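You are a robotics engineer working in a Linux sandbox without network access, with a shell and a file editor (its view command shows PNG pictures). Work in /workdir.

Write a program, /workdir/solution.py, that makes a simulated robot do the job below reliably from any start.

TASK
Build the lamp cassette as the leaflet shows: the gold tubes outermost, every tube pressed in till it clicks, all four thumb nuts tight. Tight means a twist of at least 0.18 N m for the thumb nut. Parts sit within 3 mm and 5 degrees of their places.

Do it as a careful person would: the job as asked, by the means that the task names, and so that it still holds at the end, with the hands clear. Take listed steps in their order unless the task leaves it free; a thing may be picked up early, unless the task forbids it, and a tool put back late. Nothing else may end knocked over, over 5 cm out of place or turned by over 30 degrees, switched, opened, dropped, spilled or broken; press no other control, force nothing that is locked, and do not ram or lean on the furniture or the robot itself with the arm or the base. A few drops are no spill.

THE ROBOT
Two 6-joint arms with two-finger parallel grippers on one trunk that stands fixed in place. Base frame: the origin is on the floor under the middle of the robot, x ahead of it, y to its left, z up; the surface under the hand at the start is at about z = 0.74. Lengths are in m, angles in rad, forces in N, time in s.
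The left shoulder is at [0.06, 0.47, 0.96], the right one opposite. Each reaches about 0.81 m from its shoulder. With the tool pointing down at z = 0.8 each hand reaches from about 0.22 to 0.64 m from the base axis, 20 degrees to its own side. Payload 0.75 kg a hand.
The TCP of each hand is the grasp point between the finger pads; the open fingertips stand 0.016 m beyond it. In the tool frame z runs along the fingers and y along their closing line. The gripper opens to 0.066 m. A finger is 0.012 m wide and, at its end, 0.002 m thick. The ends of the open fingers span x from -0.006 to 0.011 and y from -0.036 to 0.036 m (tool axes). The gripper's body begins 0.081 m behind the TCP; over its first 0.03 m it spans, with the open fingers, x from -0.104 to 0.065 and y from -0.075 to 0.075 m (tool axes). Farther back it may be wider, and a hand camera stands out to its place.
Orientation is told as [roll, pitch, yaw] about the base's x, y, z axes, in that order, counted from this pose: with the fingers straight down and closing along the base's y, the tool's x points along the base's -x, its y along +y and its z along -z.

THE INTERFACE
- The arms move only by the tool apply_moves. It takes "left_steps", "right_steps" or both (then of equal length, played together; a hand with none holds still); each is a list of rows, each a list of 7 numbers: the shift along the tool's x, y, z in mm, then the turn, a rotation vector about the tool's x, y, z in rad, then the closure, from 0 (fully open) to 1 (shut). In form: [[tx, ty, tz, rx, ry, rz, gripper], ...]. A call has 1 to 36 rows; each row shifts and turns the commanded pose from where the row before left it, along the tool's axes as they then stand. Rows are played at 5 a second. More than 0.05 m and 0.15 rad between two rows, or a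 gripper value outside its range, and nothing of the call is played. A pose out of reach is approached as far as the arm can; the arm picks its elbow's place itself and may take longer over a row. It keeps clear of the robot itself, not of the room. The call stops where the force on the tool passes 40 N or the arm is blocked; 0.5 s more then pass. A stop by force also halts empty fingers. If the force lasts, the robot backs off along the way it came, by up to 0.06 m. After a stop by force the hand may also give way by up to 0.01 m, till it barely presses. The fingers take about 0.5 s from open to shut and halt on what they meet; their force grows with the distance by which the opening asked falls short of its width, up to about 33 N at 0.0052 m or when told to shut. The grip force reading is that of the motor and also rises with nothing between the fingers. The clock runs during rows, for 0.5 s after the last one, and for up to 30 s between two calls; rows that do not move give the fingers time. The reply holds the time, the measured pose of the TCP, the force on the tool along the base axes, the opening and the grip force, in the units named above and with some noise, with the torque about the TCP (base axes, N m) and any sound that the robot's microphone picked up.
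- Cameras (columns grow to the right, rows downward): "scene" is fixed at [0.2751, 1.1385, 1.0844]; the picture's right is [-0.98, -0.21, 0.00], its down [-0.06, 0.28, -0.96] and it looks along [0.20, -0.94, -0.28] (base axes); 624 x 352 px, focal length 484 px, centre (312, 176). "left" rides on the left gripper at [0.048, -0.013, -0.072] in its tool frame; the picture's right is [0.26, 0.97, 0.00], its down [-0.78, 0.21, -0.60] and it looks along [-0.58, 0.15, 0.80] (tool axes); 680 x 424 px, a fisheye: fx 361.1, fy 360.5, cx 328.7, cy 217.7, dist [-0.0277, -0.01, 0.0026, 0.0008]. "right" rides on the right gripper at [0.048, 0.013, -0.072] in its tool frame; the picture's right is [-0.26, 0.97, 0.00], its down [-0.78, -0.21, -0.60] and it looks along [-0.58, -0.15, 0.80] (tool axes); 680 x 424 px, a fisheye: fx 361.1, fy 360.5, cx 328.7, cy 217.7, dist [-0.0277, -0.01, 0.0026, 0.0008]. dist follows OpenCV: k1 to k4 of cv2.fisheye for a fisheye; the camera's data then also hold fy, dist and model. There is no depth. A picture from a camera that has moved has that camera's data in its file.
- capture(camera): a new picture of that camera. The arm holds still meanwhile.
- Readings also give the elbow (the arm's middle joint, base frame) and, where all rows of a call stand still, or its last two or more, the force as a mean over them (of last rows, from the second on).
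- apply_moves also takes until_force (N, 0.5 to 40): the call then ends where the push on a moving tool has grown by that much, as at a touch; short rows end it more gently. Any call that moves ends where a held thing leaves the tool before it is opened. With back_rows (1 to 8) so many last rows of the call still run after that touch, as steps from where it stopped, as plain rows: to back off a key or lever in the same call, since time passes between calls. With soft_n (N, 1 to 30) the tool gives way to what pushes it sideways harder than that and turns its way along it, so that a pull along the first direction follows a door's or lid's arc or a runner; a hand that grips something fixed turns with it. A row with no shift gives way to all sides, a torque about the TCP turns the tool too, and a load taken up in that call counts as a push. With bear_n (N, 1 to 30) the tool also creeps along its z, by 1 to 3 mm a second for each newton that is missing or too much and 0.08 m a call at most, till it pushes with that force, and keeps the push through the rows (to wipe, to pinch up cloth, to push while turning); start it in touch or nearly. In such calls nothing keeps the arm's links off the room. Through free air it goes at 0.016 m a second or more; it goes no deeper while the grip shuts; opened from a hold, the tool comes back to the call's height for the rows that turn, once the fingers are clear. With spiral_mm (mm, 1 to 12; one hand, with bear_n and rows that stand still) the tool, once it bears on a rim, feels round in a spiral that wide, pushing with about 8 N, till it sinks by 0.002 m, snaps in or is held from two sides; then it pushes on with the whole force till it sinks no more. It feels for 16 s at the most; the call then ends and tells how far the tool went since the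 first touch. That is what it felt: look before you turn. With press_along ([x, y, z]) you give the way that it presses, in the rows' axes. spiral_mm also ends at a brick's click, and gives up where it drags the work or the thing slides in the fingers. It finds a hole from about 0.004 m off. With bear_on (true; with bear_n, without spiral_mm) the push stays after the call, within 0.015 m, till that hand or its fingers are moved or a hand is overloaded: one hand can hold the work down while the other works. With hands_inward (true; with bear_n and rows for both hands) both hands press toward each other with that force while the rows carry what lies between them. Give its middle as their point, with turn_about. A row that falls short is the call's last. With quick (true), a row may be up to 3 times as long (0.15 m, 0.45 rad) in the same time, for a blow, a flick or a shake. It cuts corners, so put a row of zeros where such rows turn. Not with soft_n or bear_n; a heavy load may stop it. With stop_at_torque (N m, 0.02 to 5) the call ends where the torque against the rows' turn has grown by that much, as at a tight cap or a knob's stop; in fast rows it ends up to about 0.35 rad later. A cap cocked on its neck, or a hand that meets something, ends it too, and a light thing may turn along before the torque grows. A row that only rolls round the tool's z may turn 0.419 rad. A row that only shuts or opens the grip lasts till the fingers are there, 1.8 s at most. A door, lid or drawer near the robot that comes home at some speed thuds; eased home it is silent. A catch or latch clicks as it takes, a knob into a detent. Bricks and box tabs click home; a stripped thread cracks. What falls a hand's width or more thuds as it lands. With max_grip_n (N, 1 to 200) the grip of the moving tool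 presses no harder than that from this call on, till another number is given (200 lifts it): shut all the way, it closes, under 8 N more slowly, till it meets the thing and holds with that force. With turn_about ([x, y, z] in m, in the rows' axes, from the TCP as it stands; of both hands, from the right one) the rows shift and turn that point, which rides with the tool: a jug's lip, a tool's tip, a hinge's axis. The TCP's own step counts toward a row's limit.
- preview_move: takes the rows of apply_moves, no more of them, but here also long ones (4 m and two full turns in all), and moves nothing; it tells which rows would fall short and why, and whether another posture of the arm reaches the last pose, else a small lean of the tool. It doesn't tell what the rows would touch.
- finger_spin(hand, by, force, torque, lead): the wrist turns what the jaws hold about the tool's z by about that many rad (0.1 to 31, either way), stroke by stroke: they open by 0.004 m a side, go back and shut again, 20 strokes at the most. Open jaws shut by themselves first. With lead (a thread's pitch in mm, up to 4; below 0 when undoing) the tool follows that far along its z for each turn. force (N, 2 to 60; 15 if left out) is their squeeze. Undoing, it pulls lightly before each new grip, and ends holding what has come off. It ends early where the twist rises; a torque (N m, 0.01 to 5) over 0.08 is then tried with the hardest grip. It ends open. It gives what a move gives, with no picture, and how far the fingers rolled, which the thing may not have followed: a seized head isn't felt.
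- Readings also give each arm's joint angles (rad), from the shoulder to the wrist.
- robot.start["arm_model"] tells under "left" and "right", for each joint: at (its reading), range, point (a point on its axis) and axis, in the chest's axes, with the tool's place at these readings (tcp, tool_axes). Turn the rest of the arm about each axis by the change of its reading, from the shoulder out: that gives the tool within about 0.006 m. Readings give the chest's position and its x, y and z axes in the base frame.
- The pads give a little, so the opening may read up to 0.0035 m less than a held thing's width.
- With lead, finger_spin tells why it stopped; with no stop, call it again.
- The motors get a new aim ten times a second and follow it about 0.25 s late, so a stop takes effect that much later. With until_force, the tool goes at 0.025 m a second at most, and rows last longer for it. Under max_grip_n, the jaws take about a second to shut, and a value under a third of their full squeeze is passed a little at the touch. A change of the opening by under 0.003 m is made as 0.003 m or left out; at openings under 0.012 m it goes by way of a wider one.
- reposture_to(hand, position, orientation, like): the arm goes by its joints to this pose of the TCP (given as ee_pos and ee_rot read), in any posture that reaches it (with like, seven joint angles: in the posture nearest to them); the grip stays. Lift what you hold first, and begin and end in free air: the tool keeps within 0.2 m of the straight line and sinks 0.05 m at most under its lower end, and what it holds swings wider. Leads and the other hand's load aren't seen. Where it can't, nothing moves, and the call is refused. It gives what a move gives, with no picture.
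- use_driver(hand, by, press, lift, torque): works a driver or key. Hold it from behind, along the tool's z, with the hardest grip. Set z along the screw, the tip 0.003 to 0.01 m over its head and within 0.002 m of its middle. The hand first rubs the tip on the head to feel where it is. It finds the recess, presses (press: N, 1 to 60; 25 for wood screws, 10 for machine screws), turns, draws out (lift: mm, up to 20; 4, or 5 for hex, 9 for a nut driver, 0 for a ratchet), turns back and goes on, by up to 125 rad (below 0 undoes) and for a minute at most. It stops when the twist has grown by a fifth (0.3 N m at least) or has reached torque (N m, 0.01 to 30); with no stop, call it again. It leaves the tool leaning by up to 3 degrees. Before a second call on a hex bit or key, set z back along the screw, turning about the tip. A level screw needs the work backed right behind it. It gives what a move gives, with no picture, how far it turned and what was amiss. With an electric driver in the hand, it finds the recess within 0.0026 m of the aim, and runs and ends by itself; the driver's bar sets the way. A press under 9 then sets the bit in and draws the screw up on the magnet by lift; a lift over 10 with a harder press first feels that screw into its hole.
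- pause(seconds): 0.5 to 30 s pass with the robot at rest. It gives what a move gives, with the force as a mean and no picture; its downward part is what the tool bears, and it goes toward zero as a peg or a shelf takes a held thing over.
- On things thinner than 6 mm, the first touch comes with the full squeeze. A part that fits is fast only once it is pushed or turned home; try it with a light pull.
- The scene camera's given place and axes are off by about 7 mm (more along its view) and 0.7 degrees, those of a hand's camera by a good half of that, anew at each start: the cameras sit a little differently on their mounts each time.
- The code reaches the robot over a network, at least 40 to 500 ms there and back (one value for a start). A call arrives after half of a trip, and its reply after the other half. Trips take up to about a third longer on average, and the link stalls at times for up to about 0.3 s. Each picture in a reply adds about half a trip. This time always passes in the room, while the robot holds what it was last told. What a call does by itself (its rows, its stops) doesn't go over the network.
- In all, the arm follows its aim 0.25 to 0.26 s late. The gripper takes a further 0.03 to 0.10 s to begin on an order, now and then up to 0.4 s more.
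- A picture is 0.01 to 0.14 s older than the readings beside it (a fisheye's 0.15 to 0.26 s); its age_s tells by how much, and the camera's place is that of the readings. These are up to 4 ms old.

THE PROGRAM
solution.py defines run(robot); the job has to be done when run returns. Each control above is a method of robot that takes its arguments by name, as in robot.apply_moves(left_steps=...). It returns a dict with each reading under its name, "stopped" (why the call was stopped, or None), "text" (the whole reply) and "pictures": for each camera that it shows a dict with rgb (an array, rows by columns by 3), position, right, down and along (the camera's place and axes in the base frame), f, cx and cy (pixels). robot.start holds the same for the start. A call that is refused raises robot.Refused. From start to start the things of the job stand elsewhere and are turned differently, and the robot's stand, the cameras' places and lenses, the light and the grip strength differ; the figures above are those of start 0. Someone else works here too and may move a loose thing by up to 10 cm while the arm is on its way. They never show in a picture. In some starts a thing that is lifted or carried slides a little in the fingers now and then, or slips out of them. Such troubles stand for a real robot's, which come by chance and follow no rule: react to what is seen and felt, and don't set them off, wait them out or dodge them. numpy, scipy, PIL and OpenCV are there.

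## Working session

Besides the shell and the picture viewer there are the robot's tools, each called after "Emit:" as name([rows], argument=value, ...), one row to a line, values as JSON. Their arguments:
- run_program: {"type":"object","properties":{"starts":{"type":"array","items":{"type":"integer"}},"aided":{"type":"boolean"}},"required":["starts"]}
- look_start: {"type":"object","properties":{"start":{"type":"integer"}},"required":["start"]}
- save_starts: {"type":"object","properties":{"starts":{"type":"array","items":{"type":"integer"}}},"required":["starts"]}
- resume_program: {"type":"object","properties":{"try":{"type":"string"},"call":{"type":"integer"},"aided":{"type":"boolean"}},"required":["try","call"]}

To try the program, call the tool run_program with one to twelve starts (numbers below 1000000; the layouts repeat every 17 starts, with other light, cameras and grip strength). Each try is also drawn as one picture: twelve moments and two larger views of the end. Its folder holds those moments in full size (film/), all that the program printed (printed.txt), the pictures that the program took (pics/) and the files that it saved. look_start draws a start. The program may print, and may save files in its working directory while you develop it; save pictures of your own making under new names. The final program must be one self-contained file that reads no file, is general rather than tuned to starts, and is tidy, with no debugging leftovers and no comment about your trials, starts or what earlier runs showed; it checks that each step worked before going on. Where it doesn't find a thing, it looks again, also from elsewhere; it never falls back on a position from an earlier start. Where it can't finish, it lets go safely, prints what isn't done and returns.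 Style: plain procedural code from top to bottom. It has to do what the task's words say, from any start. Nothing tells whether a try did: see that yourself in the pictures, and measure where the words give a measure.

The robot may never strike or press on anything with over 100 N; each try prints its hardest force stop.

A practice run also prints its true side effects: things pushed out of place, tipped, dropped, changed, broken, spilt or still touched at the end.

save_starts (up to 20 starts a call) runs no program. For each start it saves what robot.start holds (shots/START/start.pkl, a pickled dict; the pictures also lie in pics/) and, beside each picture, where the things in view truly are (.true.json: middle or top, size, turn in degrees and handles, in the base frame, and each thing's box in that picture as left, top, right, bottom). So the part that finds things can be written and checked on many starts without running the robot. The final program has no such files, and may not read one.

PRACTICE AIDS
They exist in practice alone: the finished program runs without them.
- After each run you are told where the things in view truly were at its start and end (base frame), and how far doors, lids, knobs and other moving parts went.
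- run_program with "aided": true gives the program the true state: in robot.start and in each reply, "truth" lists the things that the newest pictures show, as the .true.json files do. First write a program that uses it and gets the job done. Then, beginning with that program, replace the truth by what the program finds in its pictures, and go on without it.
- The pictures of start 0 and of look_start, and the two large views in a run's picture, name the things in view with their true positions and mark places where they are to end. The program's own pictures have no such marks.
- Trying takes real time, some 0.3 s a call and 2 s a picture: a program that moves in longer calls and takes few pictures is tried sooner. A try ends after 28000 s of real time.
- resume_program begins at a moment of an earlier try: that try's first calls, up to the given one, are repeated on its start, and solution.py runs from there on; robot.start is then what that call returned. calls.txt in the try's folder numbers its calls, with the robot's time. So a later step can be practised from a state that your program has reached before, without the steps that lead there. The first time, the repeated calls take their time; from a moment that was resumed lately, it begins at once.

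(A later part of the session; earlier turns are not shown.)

Emit:
run_program(starts=[0,15], aided=true)

```text
start 0: the program ran to its end; ended at 157 s after 71 calls; force stops 0; side effects: none; picture: runs/032_start0/film.png
truly, at the start (base frame, m): cassette housing middle [0.486, 0.05, 0.771], turned 180.0 degrees; wire guard middle [0.435, -0.199, 0.753], turned -107.0 degrees; end cover middle [0.608, 0.548, 0.75], turned 36.0 degrees; end cover middle [0.589, -0.47, 0.75], turned 101.0 degrees; gold quartz tube middle [0.411, 0.293, 0.761], turned -94.0 degrees; ruby quartz tube middle [0.377, 0.295, 0.761], turned -94.0 degrees; ruby quartz tube middle [0.445, 0.29, 0.761], turned -94.0 degrees; ruby quartz tube middle [0.546, 0.283, 0.761], turned -94.0 degrees; ruby quartz tube middle [0.478, 0.288, 0.761], turned -94.0 degrees; gold quartz tube middle [0.512, 0.286, 0.761], turned -94.0 degrees; thumb nut middle [0.324, 0.428, 0.749], turned -132.0 degrees; thumb nut middle [0.308, 0.189, 0.749], turned 96.0 degrees; thumb nut middle [0.285, 0.055, 0.749], turned -25.0 degrees; thumb nut middle [0.302, 0.272, 0.749], turned 18.0 degrees; lamp cradle middle [0.463, 0.289, 0.749], turned -94.0 degrees; cassette leaflet middle [0.797, 0.073, 0.873], turned -100.0 degrees
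truly, at the end (base frame, m): cassette housing middle [0.486, 0.05, 0.771], turned 180.0 degrees; wire guard middle [0.435, -0.199, 0.753], turned -107.0 degrees; end cover middle [0.608, 0.548, 0.75], turned 36.0 degrees; end cover middle [0.589, -0.47, 0.75], turned 101.0 degrees; gold quartz tube middle [0.411, 0.293, 0.761], turned -94.0 degrees; ruby quartz tube middle [0.377, 0.295, 0.761], turned -94.0 degrees; ruby quartz tube middle [0.445, 0.29, 0.761], turned -94.0 degrees; ruby quartz tube middle [0.546, 0.283, 0.761], turned -94.0 degrees; ruby quartz tube middle [0.478, 0.288, 0.761], turned -94.0 degrees; gold quartz tube middle [0.512, 0.286, 0.761], turned -94.0 degrees; thumb nut middle [0.324, 0.428, 0.749], turned -132.0 degrees; thumb nut middle [0.308, 0.189, 0.749], turned 96.0 degrees; thumb nut middle [0.285, 0.055, 0.749], turned -25.0 degrees; thumb nut middle [0.302, 0.272, 0.749], turned 18.0 degrees; lamp cradle middle [0.463, 0.289, 0.749], turned -94.0 degrees
 and 0.0 rad; no clear posture reaches the last pose from here)
0.1 -90 [0.32 0.11 0.87] left hand would fall short: row 12, 13, 14, 15, 16, 17, 18, 19, 20, 21 (row 12: the arm would meet the robot's body; short by 0.01 m and 0.0 rad; no clear posture reaches the last pose from here)
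0.1 90 [0.32 0.11 0.87] left hand would fall short: row 12, 13, 14, 15, 16, 17, 18, 19, 20, 21 (row 12: the arm would meet the robot's body; short by 0.01 m and 0.0 rad; no clear posture reaches the last pose from here)
0.1 -150 [0.32 0.11 0.87] left hand would fall short: row 14, 15, 16, 17, 18, 19, 20, 21 (row 14: the arm would meet the robot's body; short by 0.01 m and 0.0 rad; no clear posture reaches the last pose from here)
0.2 0 [0.32 0.2  0.88] left hand would fall short: row 15, 16, 17, 18, 19, 20, 21 (row 15: the arm would meet the robot's body; short by 0.008 m and 0.0 rad; no clear posture reaches the last pose from here)
0.2 -90 [0.31 0.21 0.87] left hand would fall short: row 12, 13, 14, 15, 16, 17, 18, 19, 20, 21 (row 12: the arm would meet the robot's body; short by 0.01 m and 0.0 rad; no clear posture reaches the last pose from here)
0.2 90 [0.31 0.21 0.87] left hand would fall short: row 12, 13, 14, 15, 16, 17, 18, 19, 20, 21 (row 12: the arm would meet the robot's body; short by 0.01 m and 0.0 rad; no clear posture reaches the last pose from here)
0.2 -150 [0.32 0.21 0.87] left hand would fall short: row 13, 14, 15, 16, 17, 18, 19, 20, 21 (row 13: the arm would meet the robot's body; short by 0.004 m and 0.0 rad; no clear posture reaches the last pose from here)
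0.3 0 [0.31 0.3  0.88] left hand would fall short: row 15, 16, 17, 18, 19, 20, 21 (row 15: the arm would meet the robot's body; short by 0.01 m and 0.0 rad; no clear posture reaches the last pose from here)
0.3 -90 [0.31 0.31 0.87] left hand would fall short: row 11, 12, 13, 14, 15, 16, 17, 18, 19, 20, 21 (row 11: the arm would meet the robot's body; short by 0.005 m and 0.0 rad; no clear posture reaches the last pose from here)
0.3 90 [0.31 0.3  0.87] left hand would fall short: row 11, 12, 13, 14, 15, 16, 17, 18, 19, 20, 21 (row 11: the arm would meet the robot's body; short by 0.005 m and 0.0 rad; no clear posture reaches the last pose from here)
0.3 -150 [0.31 0.3  0.87] left hand would fall short: row 13, 14, 15, 16, 17, 18, 19, 20, 21 (row 13: the arm would meet the robot's body; short by 0.008 m and 0.0 rad; no clear posture reaches the last pose from here)
calls 72 pictures 13 real 110 cpu 8

start 15: the program ran to its end; ended at 67 s after 39 calls; force stops 0; side effects: none; picture: runs/032_start15/film.png
truly, at the start (base frame, m): cassette housing middle [0.325, 0.153, 0.771], turned 179.0 degrees; wire guard middle [0.407, -0.073, 0.753], turned 84.0 degrees; end cover middle [0.426, 0.629, 0.75], turned -66.0 degrees; end cover middle [0.363, -0.325, 0.75], turned -157.0 degrees; gold quartz tube middle [0.33, 0.402, 0.761], turned -84.0 degrees; ruby quartz tube middle [0.297, 0.398, 0.761], turned -84.0 degrees; ruby quartz tube middle [0.364, 0.406, 0.761], turned -84.0 degrees; ruby quartz tube middle [0.466, 0.417, 0.761], turned -84.0 degrees; ruby quartz tube middle [0.398, 0.409, 0.761], turned -84.0 degrees; gold quartz tube middle [0.432, 0.413, 0.761], turned -84.0 degrees; thumb nut middle [0.21, 0.402, 0.749], turned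 -114.0 degrees; thumb nut middle [0.23, 0.479, 0.749], turned -161.0 degrees; thumb nut middle [0.51, 0.266, 0.749], turned -135.0 degrees; thumb nut middle [0.203, 0.315, 0.749], turned 39.0 degrees; lamp cradle middle [0.383, 0.408, 0.749], turned -84.0 degrees; cassette leaflet middle [0.662, 0.065, 0.873], turned -95.0 degrees
truly, at the end (base frame, m): cassette housing middle [0.325, 0.153, 0.771], turned 179.0 degrees; wire guard middle [0.407, -0.073, 0.753], turned 84.0 degrees; end cover middle [0.426, 0.629, 0.75], turned -66.0 degrees; end cover middle [0.363, -0.325, 0.75], turned -157.0 degrees; gold quartz tube middle [0.33, 0.402, 0.761], turned -84.0 degrees; ruby quartz tube middle [0.297, 0.398, 0.761], turned -84.0 degrees; ruby quartz tube middle [0.364, 0.406, 0.761], turned -84.0 degrees; ruby quartz tube middle [0.466, 0.417, 0.761], turned -84.0 degrees; ruby quartz tube middle [0.398, 0.409, 0.761], turned -84.0 degrees; gold quartz tube middle [0.432, 0.413, 0.761], turned -84.0 degrees; thumb nut middle [0.21, 0.402, 0.749], turned -114.0 degrees; thumb nut middle [0.23, 0.479, 0.749], turned -161.0 degrees; thumb nut middle [0.51, 0.266, 0.749], turned -135.0 degrees; thumb nut middle [0.203, 0.315, 0.749], turned 39.0 degrees; lamp cradle middle [0.383, 0.408, 0.749], turned -84.0 degrees
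ng0 0.20 [18.6 -0.6  3.6] | housing0 0.15 [4.3 1.8 2. ] | housing0 0.24 [ 10.8 -10.3   2.6] | housing0 0.20 [15.7  4.8  3.7] | housing0 0.15 [ 4.4 -0.3  0. ] | housing0 0.13 [7.  5.4 0.6] | guard2 0.10 [  5.3 -11.6   1.3] | guard2 0.11 [-4.4 -9.6 -0.3] | guard2 0.14 [ 4.5 -1.8  1.1] | guard2 0.10 [ -0.8 -11.4  -0. ] | guard2 0.10 [-1.2 -4.2  0.4] | guard2 0.08 [-1.2 -9.9 -0.1] | guard2 0.05 [-2.7  1.  -0.7] | guard2 0.18 [12.3 -6.7  2.6]
   <16> cradle1 0.82 [-1.   1.2 -0.2] | cover3 0.99 [ 0.2 -0.1  0.3] | nut9 0.98 [-0.1 -0.3  0. ] | nut10 1.00 [ 0.2 -0.3 -0.2] | housing0 0.94 [ 5.  -5.2  0.9] | housing0 0.20 [-4.5 12.  -0.8] | housing0 0.22 [20.6 -4.8  3.7] | housing0 0.40 [-1.3 -0.9 -0.6] | housing0 0.16 [-2.4  6.  -0.8] | housing0 0.35 [ 4.8 -1.6  0.6] | guard2 0.79 [-3.  -2.2  0.2] | guard2 0.36 [ -4.9 -10.2  -1.1] | guard2 0.53 [-7.2  1.  -0.8] | guard2 0.22 [ 4.9 -7.4  1. ] | guard2 0.18 [-14.8  22.1  -2.8] | guard2 0.25 [-5.2  2.  -0.8] | guard2 0.20 [ 7.5 11.9  1.1] | guard2 0.21 [16.6  6.3  2.7] | cover5 0.11 [4.1 4.2 0.9] | cover5 0.13 [ 5.6 17.1  1.5]
   <19> housing0 0.84 [-1.5  0.8 -1.2] | cradle1 0.82 [ 0.   0.2 -0.7] | guard2 0.90 [0.1 0.3 0.4] | nut9 None [0. 0. 0.] | nut10 0.85 [ 0.1  0.  -0.1]
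   <23> cover5 0.78 [-6.3  2.9 10.1] | cover5 0.99 [-6.7  3.3 11. ] | cover5 0.13 [  8.6 -12.5 -33.8] | cover5 0.13 [ 14.4  -8.8 -26.6]
   <26> guard2 0.66 [-20.4 -26.1  -7.1] | cover5 1.00 [ 0.2  3.1 -1.9]
   <29> cover5 1.00 [ 0.   1.9 -1.1]
   <32> cover5 1.00 [-0.2  2.1 -0.5]
   <35> guard2 0.76 [-1.2  0.8 -0.3] | guard2 0.76 [-0.6  2.2  0.2] | guard2 0.40 [ 0.  -1.6 -0. ] | guard2 0.24 [-4.7 -3.4 -4. ] | guard2 0.36 [-16.5  10.   -2.3] | guard2 0.14 [-3.7 -2.4  0.3] | guard2 0.20 [12.8  7.4  7.2] | guard2 0.17 [-5.5  1.5 -1.4] | guard2 0.18 [6.7 1.3 0.2] | cover5 1.00 [ 0.3  0.4 -0.1] | nut7 None [0. 0. 0.]
   <38> housing0 0.81 [1.1 0.2 1. ] | cradle1 0.82 [-0.2 -0.2  0.1] | guard2 0.84 [-1.6  0.7 -0.2] | cover5 1.00 [ 0.3  0.4 -0.4] | nut7 None [0. 0. 0.] | nut8 None [0. 0. 0.] | nut9 None [0. 0. 0.] | nut10 None [0. 0. 0.]
hand 0.19970971433558257 0.3058628777736847 0.3000492459580594 [[-3.05 -1.82  0.03 -3.05 -1.83 -3.05]
 [ 3.05  1.22  3.11  3.05  2.2   3.05]]
housing0 [3.49 5.08] -0.6; cradle1 [3.89 3.93] -0.2; guard2 [2.63 2.26] -0.7; cover3 [7.55 4.4 ] -0.9; cover5 [1.   1.93] -0.0; nut7 [3.8  3.09] 0.0; nut8 [5.51 6.2 ] 0.0; nut9 [5.28 5.61] -0.0; nut10 [4.05 6.35] -0.0; [38 t=62] checkpoint survey
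calls 40 pictures 13 real 60 cpu 8
```

```bash
cd /workdir; cut -c1-420 runs/032_start0/printed.txt; python3 -c "
import cv2,numpy as np
cv2.imwrite('v/a.png',cv2.resize(np.vstack([cv2.imread('runs/032_start%d/bare.png'%s) for s in (0,15)]),None,fx=2.5,fy=2.5,interpolation=0))"
```

```text
   <0> finger 0.94 [0. 0. 0.] | finger 1.00 [0. 0. 0.]
   <4> housing0 0.06 [  3.7  -0.1 -23.2] | housing0 0.06 [  5.1  -0.3 -30.5] | housing0 0.07 [  4.2  -0.3 -28.4] | housing0 0.06 [  2.8   2.6 -24.4] | housing0 0.08 [  1.6   3.9 -19.8] | housing0 0.07 [  2.3   3.1 -28. ] | nut7 1.00 [ 2.1  3.  -6.3]
   <7> nut7 1.00 [-2.   5.3 -3.9] | cover3 1.00 [-12.2   1.6  10.5] | cover3 0.80 [-10.2   0.9   7.7] | cover3 0.44 [-7.5 -8.9  0.2] | cover3 0.45 [-9.6 -7.6  3.3] | cover3 0.49 [-6.  -4.8  2.2] | cover3 0.49 [-6.4 -5.   2.5] | cover3 0.10 [-3.4 -4.6 -5.2] | cover3 0.13 [ -7.3  -0.7 -18.5] | nut8 1.00 [ 1.   0.6 -0. ] | nut8 0.97 [1.6 2.  0.7] | nut9 0.97 [1.9 2.4 0.7]
   <10> cover3 0.99 [ 0.1 -0.   4.8] | nut7 0.97 [-0.5  0.6 -1.3] | nut8 1.00 [ 0.2 -0.1 -0.6] | nut9 1.00 [ 0.6 -0.3 -0.2] | cover5 0.08 [-10.7   0.4  -2.7] | cover5 0.06 [-6.  -3.3 -1.3] | nut10 0.97 [0.9 1.9 0.1]
   <13> nut7 0.98 [-0.1 -0.5 -0.3] | nut8 1.00 [1.  0.4 0.4] | cradle1 0.84 [-1.3 -0.4  0.8] | guard2 0.12 [ -5.3 -10.9  -0.6] | guard2 0.15 [6.9 7.  0.6] | guard2 0.18 [ 7.6 -5.8  0.9] | guard2 0.15 [ -6.  -16.4  -0.4] | guard2 0.20 [-17.2   6.   -3.7] | guard2 0.06 [-4.6  3.7 -0.6] | guard2 0.11 [ 2.3 -5.   0.5] | guard2 0.05 [ 4.9 -3.4  0.9]
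   <16> cradle1 0.82 [-0.1  0.3  0.9] | cover3 1.00 [-0.7  0.3  1. ] | nut7 0.99 [-0.5 -0.1  0.6] | nut8 0.99 [ 0.4  0.3 -0.2] | nut9 1.00 [ 0.2 -0.2  0.1] | nut10 1.00 [0.4 0.3 0.2] | housing0 0.96 [14.9  9.3  1.4] | housing0 0.25 [-1.4  0.3 -0.8] | housing0 0.39 [ 0.4  5.3 -1.7] | housing0 0.20 [-1.6 -2.1 -0.1] | housing0 0.34 [9.5 0.4 1.8] | housing0 0.21 [-6.6  3.9 -1.9] | guard2 0.91 [-2.6 -2.5  0.1] | guard2 0.
   <19> housing0 0.94 [-0.2  0.   0.3] | cradle1 0.82 [ 0.2 -0.1 -0.3] | guard2 0.91 [ 0.3 -0.3  0.1] | cover3 1.00 [0.2 0.2 0.2] | nut7 1.00 [-0.2 -0.3  0.2] | nut8 1.00 [ 0.2 -0.  -0. ] | nut9 0.99 [0.2 0.1 0. ] | nut10 0.96 [-0.1 -0.1 -0. ] | cover5 0.08 [-7.3  4.1 -1.5] | cover5 0.13 [1.2 6.5 0.4]
   <23> guard2 0.79 [-16.7  38.7 -23.9]
   <26> guard2 0.79 [-4.8 -3.3  3.3] | cover5 1.00 [-0.8  0.   0.2] | cover5 0.82 [-0.6  0.   0.1] | cover5 0.44 [ 0.9 -2.1 -0.4] | cover5 0.43 [-1.6 -1.4 -1. ] | cover5 0.48 [-1.8  2.3 -1. ] | cover5 0.45 [-15.9   6.6  -5.4] | cover5 0.28 [-7.1  1.5 -2.6] | cover5 0.28 [-6.6  1.5 -2.5]
   <29> cover5 1.00 [-0.6 -1.8 -1.7] | nut10 0.89 [-0.6 -1.1  2.9]
   <32> housing0 0.87 [ 0.4 -3.5  1.1] | guard2 0.95 [ 0.   2.  -0.8]
   <35> housing0 0.89 [ 1.2 -2.   1.3] | cradle1 0.87 [ 0.2  0.1 -0.2] | guard2 0.96 [-0.5  0.3  0.7] | cover3 0.96 [-1.1  0.2  2.4] | cover5 1.00 [-0.8 -0.4 -0. ] | nut10 0.92 [ 0.7  0.3 -0.3]
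   <38> housing0 0.87 [ 1.8 -0.9  1.7] | cradle1 0.85 [0.3 0.3 0.3] | cover5 0.99 [-0.3 -0.7  0.4] | nut7 None [0. 0. 0.] | nut8 0.77 [ 0.  -0.1  0.1] | nut8 0.78 [6.1 0.4 1.3] | nut9 0.74 [ 0.1 -0.1  0.2] | nut9 0.73 [ 4.8 -0.3  1. ] | nut10 0.94 [0.4 0.1 0.1]
hand 0.19971867714362618 0.30584357112746374 0.2999848329499343 [[-3.05 -1.82  0.03 -3.05 -1.83 -3.05]
 [ 3.05  1.22  3.11  3.05  2.2   3.05]]
housing0 [ 5.6  -3.24] -1.3; cradle1 [ 7.26 -2.84] -0.5; guard2 [ 3.66 -5.3 ] -0.4; cover3 [11.55 -5.43] -0.5; cover5 [ 0.37 -7.  ] -0.4; nut7 [10.08 -0.55] 0.0; nut8 [ 8.15 -1.29] -0.0; nut9 [ 7.58 -1.13] -0.0; nut10 [ 5.5  -1.37] 0.0; [38 t=58] checkpoint survey
0 0 [0.32 0.   0.87] left hand would fall short: row 15, 16, 17, 18, 19, 20, 21 (row 15: the arm would meet the robot's body; short by 0.01 m and 0.0 rad; no clear posture reaches the last pose from here)
0 -90 [0.32 0.   0.87] left hand would fall short: row 12, 13, 14, 15, 16, 17, 18, 19, 20, 21 (row 12: the arm would meet the robot's body; short by 0.006 m and 0.0 rad; no clear posture reaches the last pose from here)
0 90 [0.32 0.01 0.87] left hand would fall short: row 12, 13, 14, 15, 16, 17, 18, 19, 20, 21 (row 12: the arm would meet the robot's body; short by 0.01 m and 0.0 rad; no clear posture reaches the last pose from here)
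0 -150 [0.32 0.   0.87] left hand would fall short: row 14, 15, 16, 17, 18, 19, 20, 21 (row 14: the arm would meet the robot's body; short by 0.008 m and 0.0 rad; no clear posture reaches the last pose from here)
0.1 0 [0.32 0.1  0.89] left hand would fall short: row 15, 16, 17, 18, 19, 20, 21 (row 15: the arm would meet the robot's body; short by 0.007 m and 0.0 rad; no clear posture reaches the last pose from here)
0.1 -90 [0.32 0.11 0.87] left hand would fall short: row 12, 13, 14, 15, 16, 17, 18, 19, 20, 21 (row 12: the arm would meet the robot's body; short by 0.01 m and 0.0 rad; no clear posture reaches the last pose from here)
0.1 90 [0.32 0.11 0.87] left hand would fall short: row 12, 13, 14, 15, 16, 17, 18, 19, 20, 21 (row 12: the arm would meet the robot's body; short by 0.01 m and 0.0 rad; no clear posture reaches the last pose from here)
0.1 -150 [0.32 0.11 0.87] left hand would fall short: row 14, 15, 16, 17, 18, 19, 20, 21 (row 14: the arm would meet the robot's body; short by 0.01 m and 0.0 rad; no clear posture reaches the last pose from here)
0.2 0 [0.32 0.2  0.88] left hand would fall short: row 15, 16, 17, 18, 19, 20, 21 (row 15: the arm would meet the robot's body; short by 0.008 m and 0.0 rad; no clear posture reaches the last pose from here)
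0.2 -90 [0.31 0.21 0.87] left hand would fall short: row 12, 13, 14, 15, 16, 17, 18, 19, 20, 21 (row 12: the arm would meet the robot's body; short by 0.01 m and 0.0 rad; no clear posture reaches the last pose from here)
0.2 90 [0.31 0.21 0.87] left hand would fall short: row 12, 13, 14, 15, 16, 17, 18, 19, 20, 21 (row 12: the arm would meet the robot's body; short by 0.01 m and 0.0 rad; no clear posture reaches the last pose from here)
0.2 -150 [0.32 0.21 0.87] left hand would fall short: row 13, 14, 15, 16, 17, 18, 19, 20, 21 (row 13: the arm would meet the robot's body; short by 0.004 m and 0.0 rad; no clear posture reaches the last pose from here)
0.3 0 [0.31 0.3  0.88] left hand would fall short: row 15, 16, 17, 18, 19, 20, 21 (row 15: the arm would meet the robot's body; short by 0.01 m and 0.0 rad; no clear posture reaches the last pose from here)
0.3 -90 [0.31 0.31 0.87] left hand would fall short: row 11, 12, 13, 14, 15, 16, 17, 18, 19, 20, 21 (row 11: the arm would meet the robot's body; short by 0.005 m and 0.0 rad; no clear posture reaches the last pose from here)
0.3 90 [0.31 0.3  0.87] left hand would fall short: row 11, 12, 13, 14, 15, 16, 17, 18, 19, 20, 21 (row 11: the arm would meet the robot's body; short by 0.005 m and 0.0 rad; no clear posture reaches the last pose from here)
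0.3 -150 [0.31 0.3  0.87] left hand would fall short: row 13, 14, 15, 16, 17, 18, 19, 20, 21 (row 13: the arm would meet the robot's body; short by 0.008 m and 0.0 rad; no clear posture reaches the last pose from here)
calls 72 pictures 13 real 110 cpu 8
```

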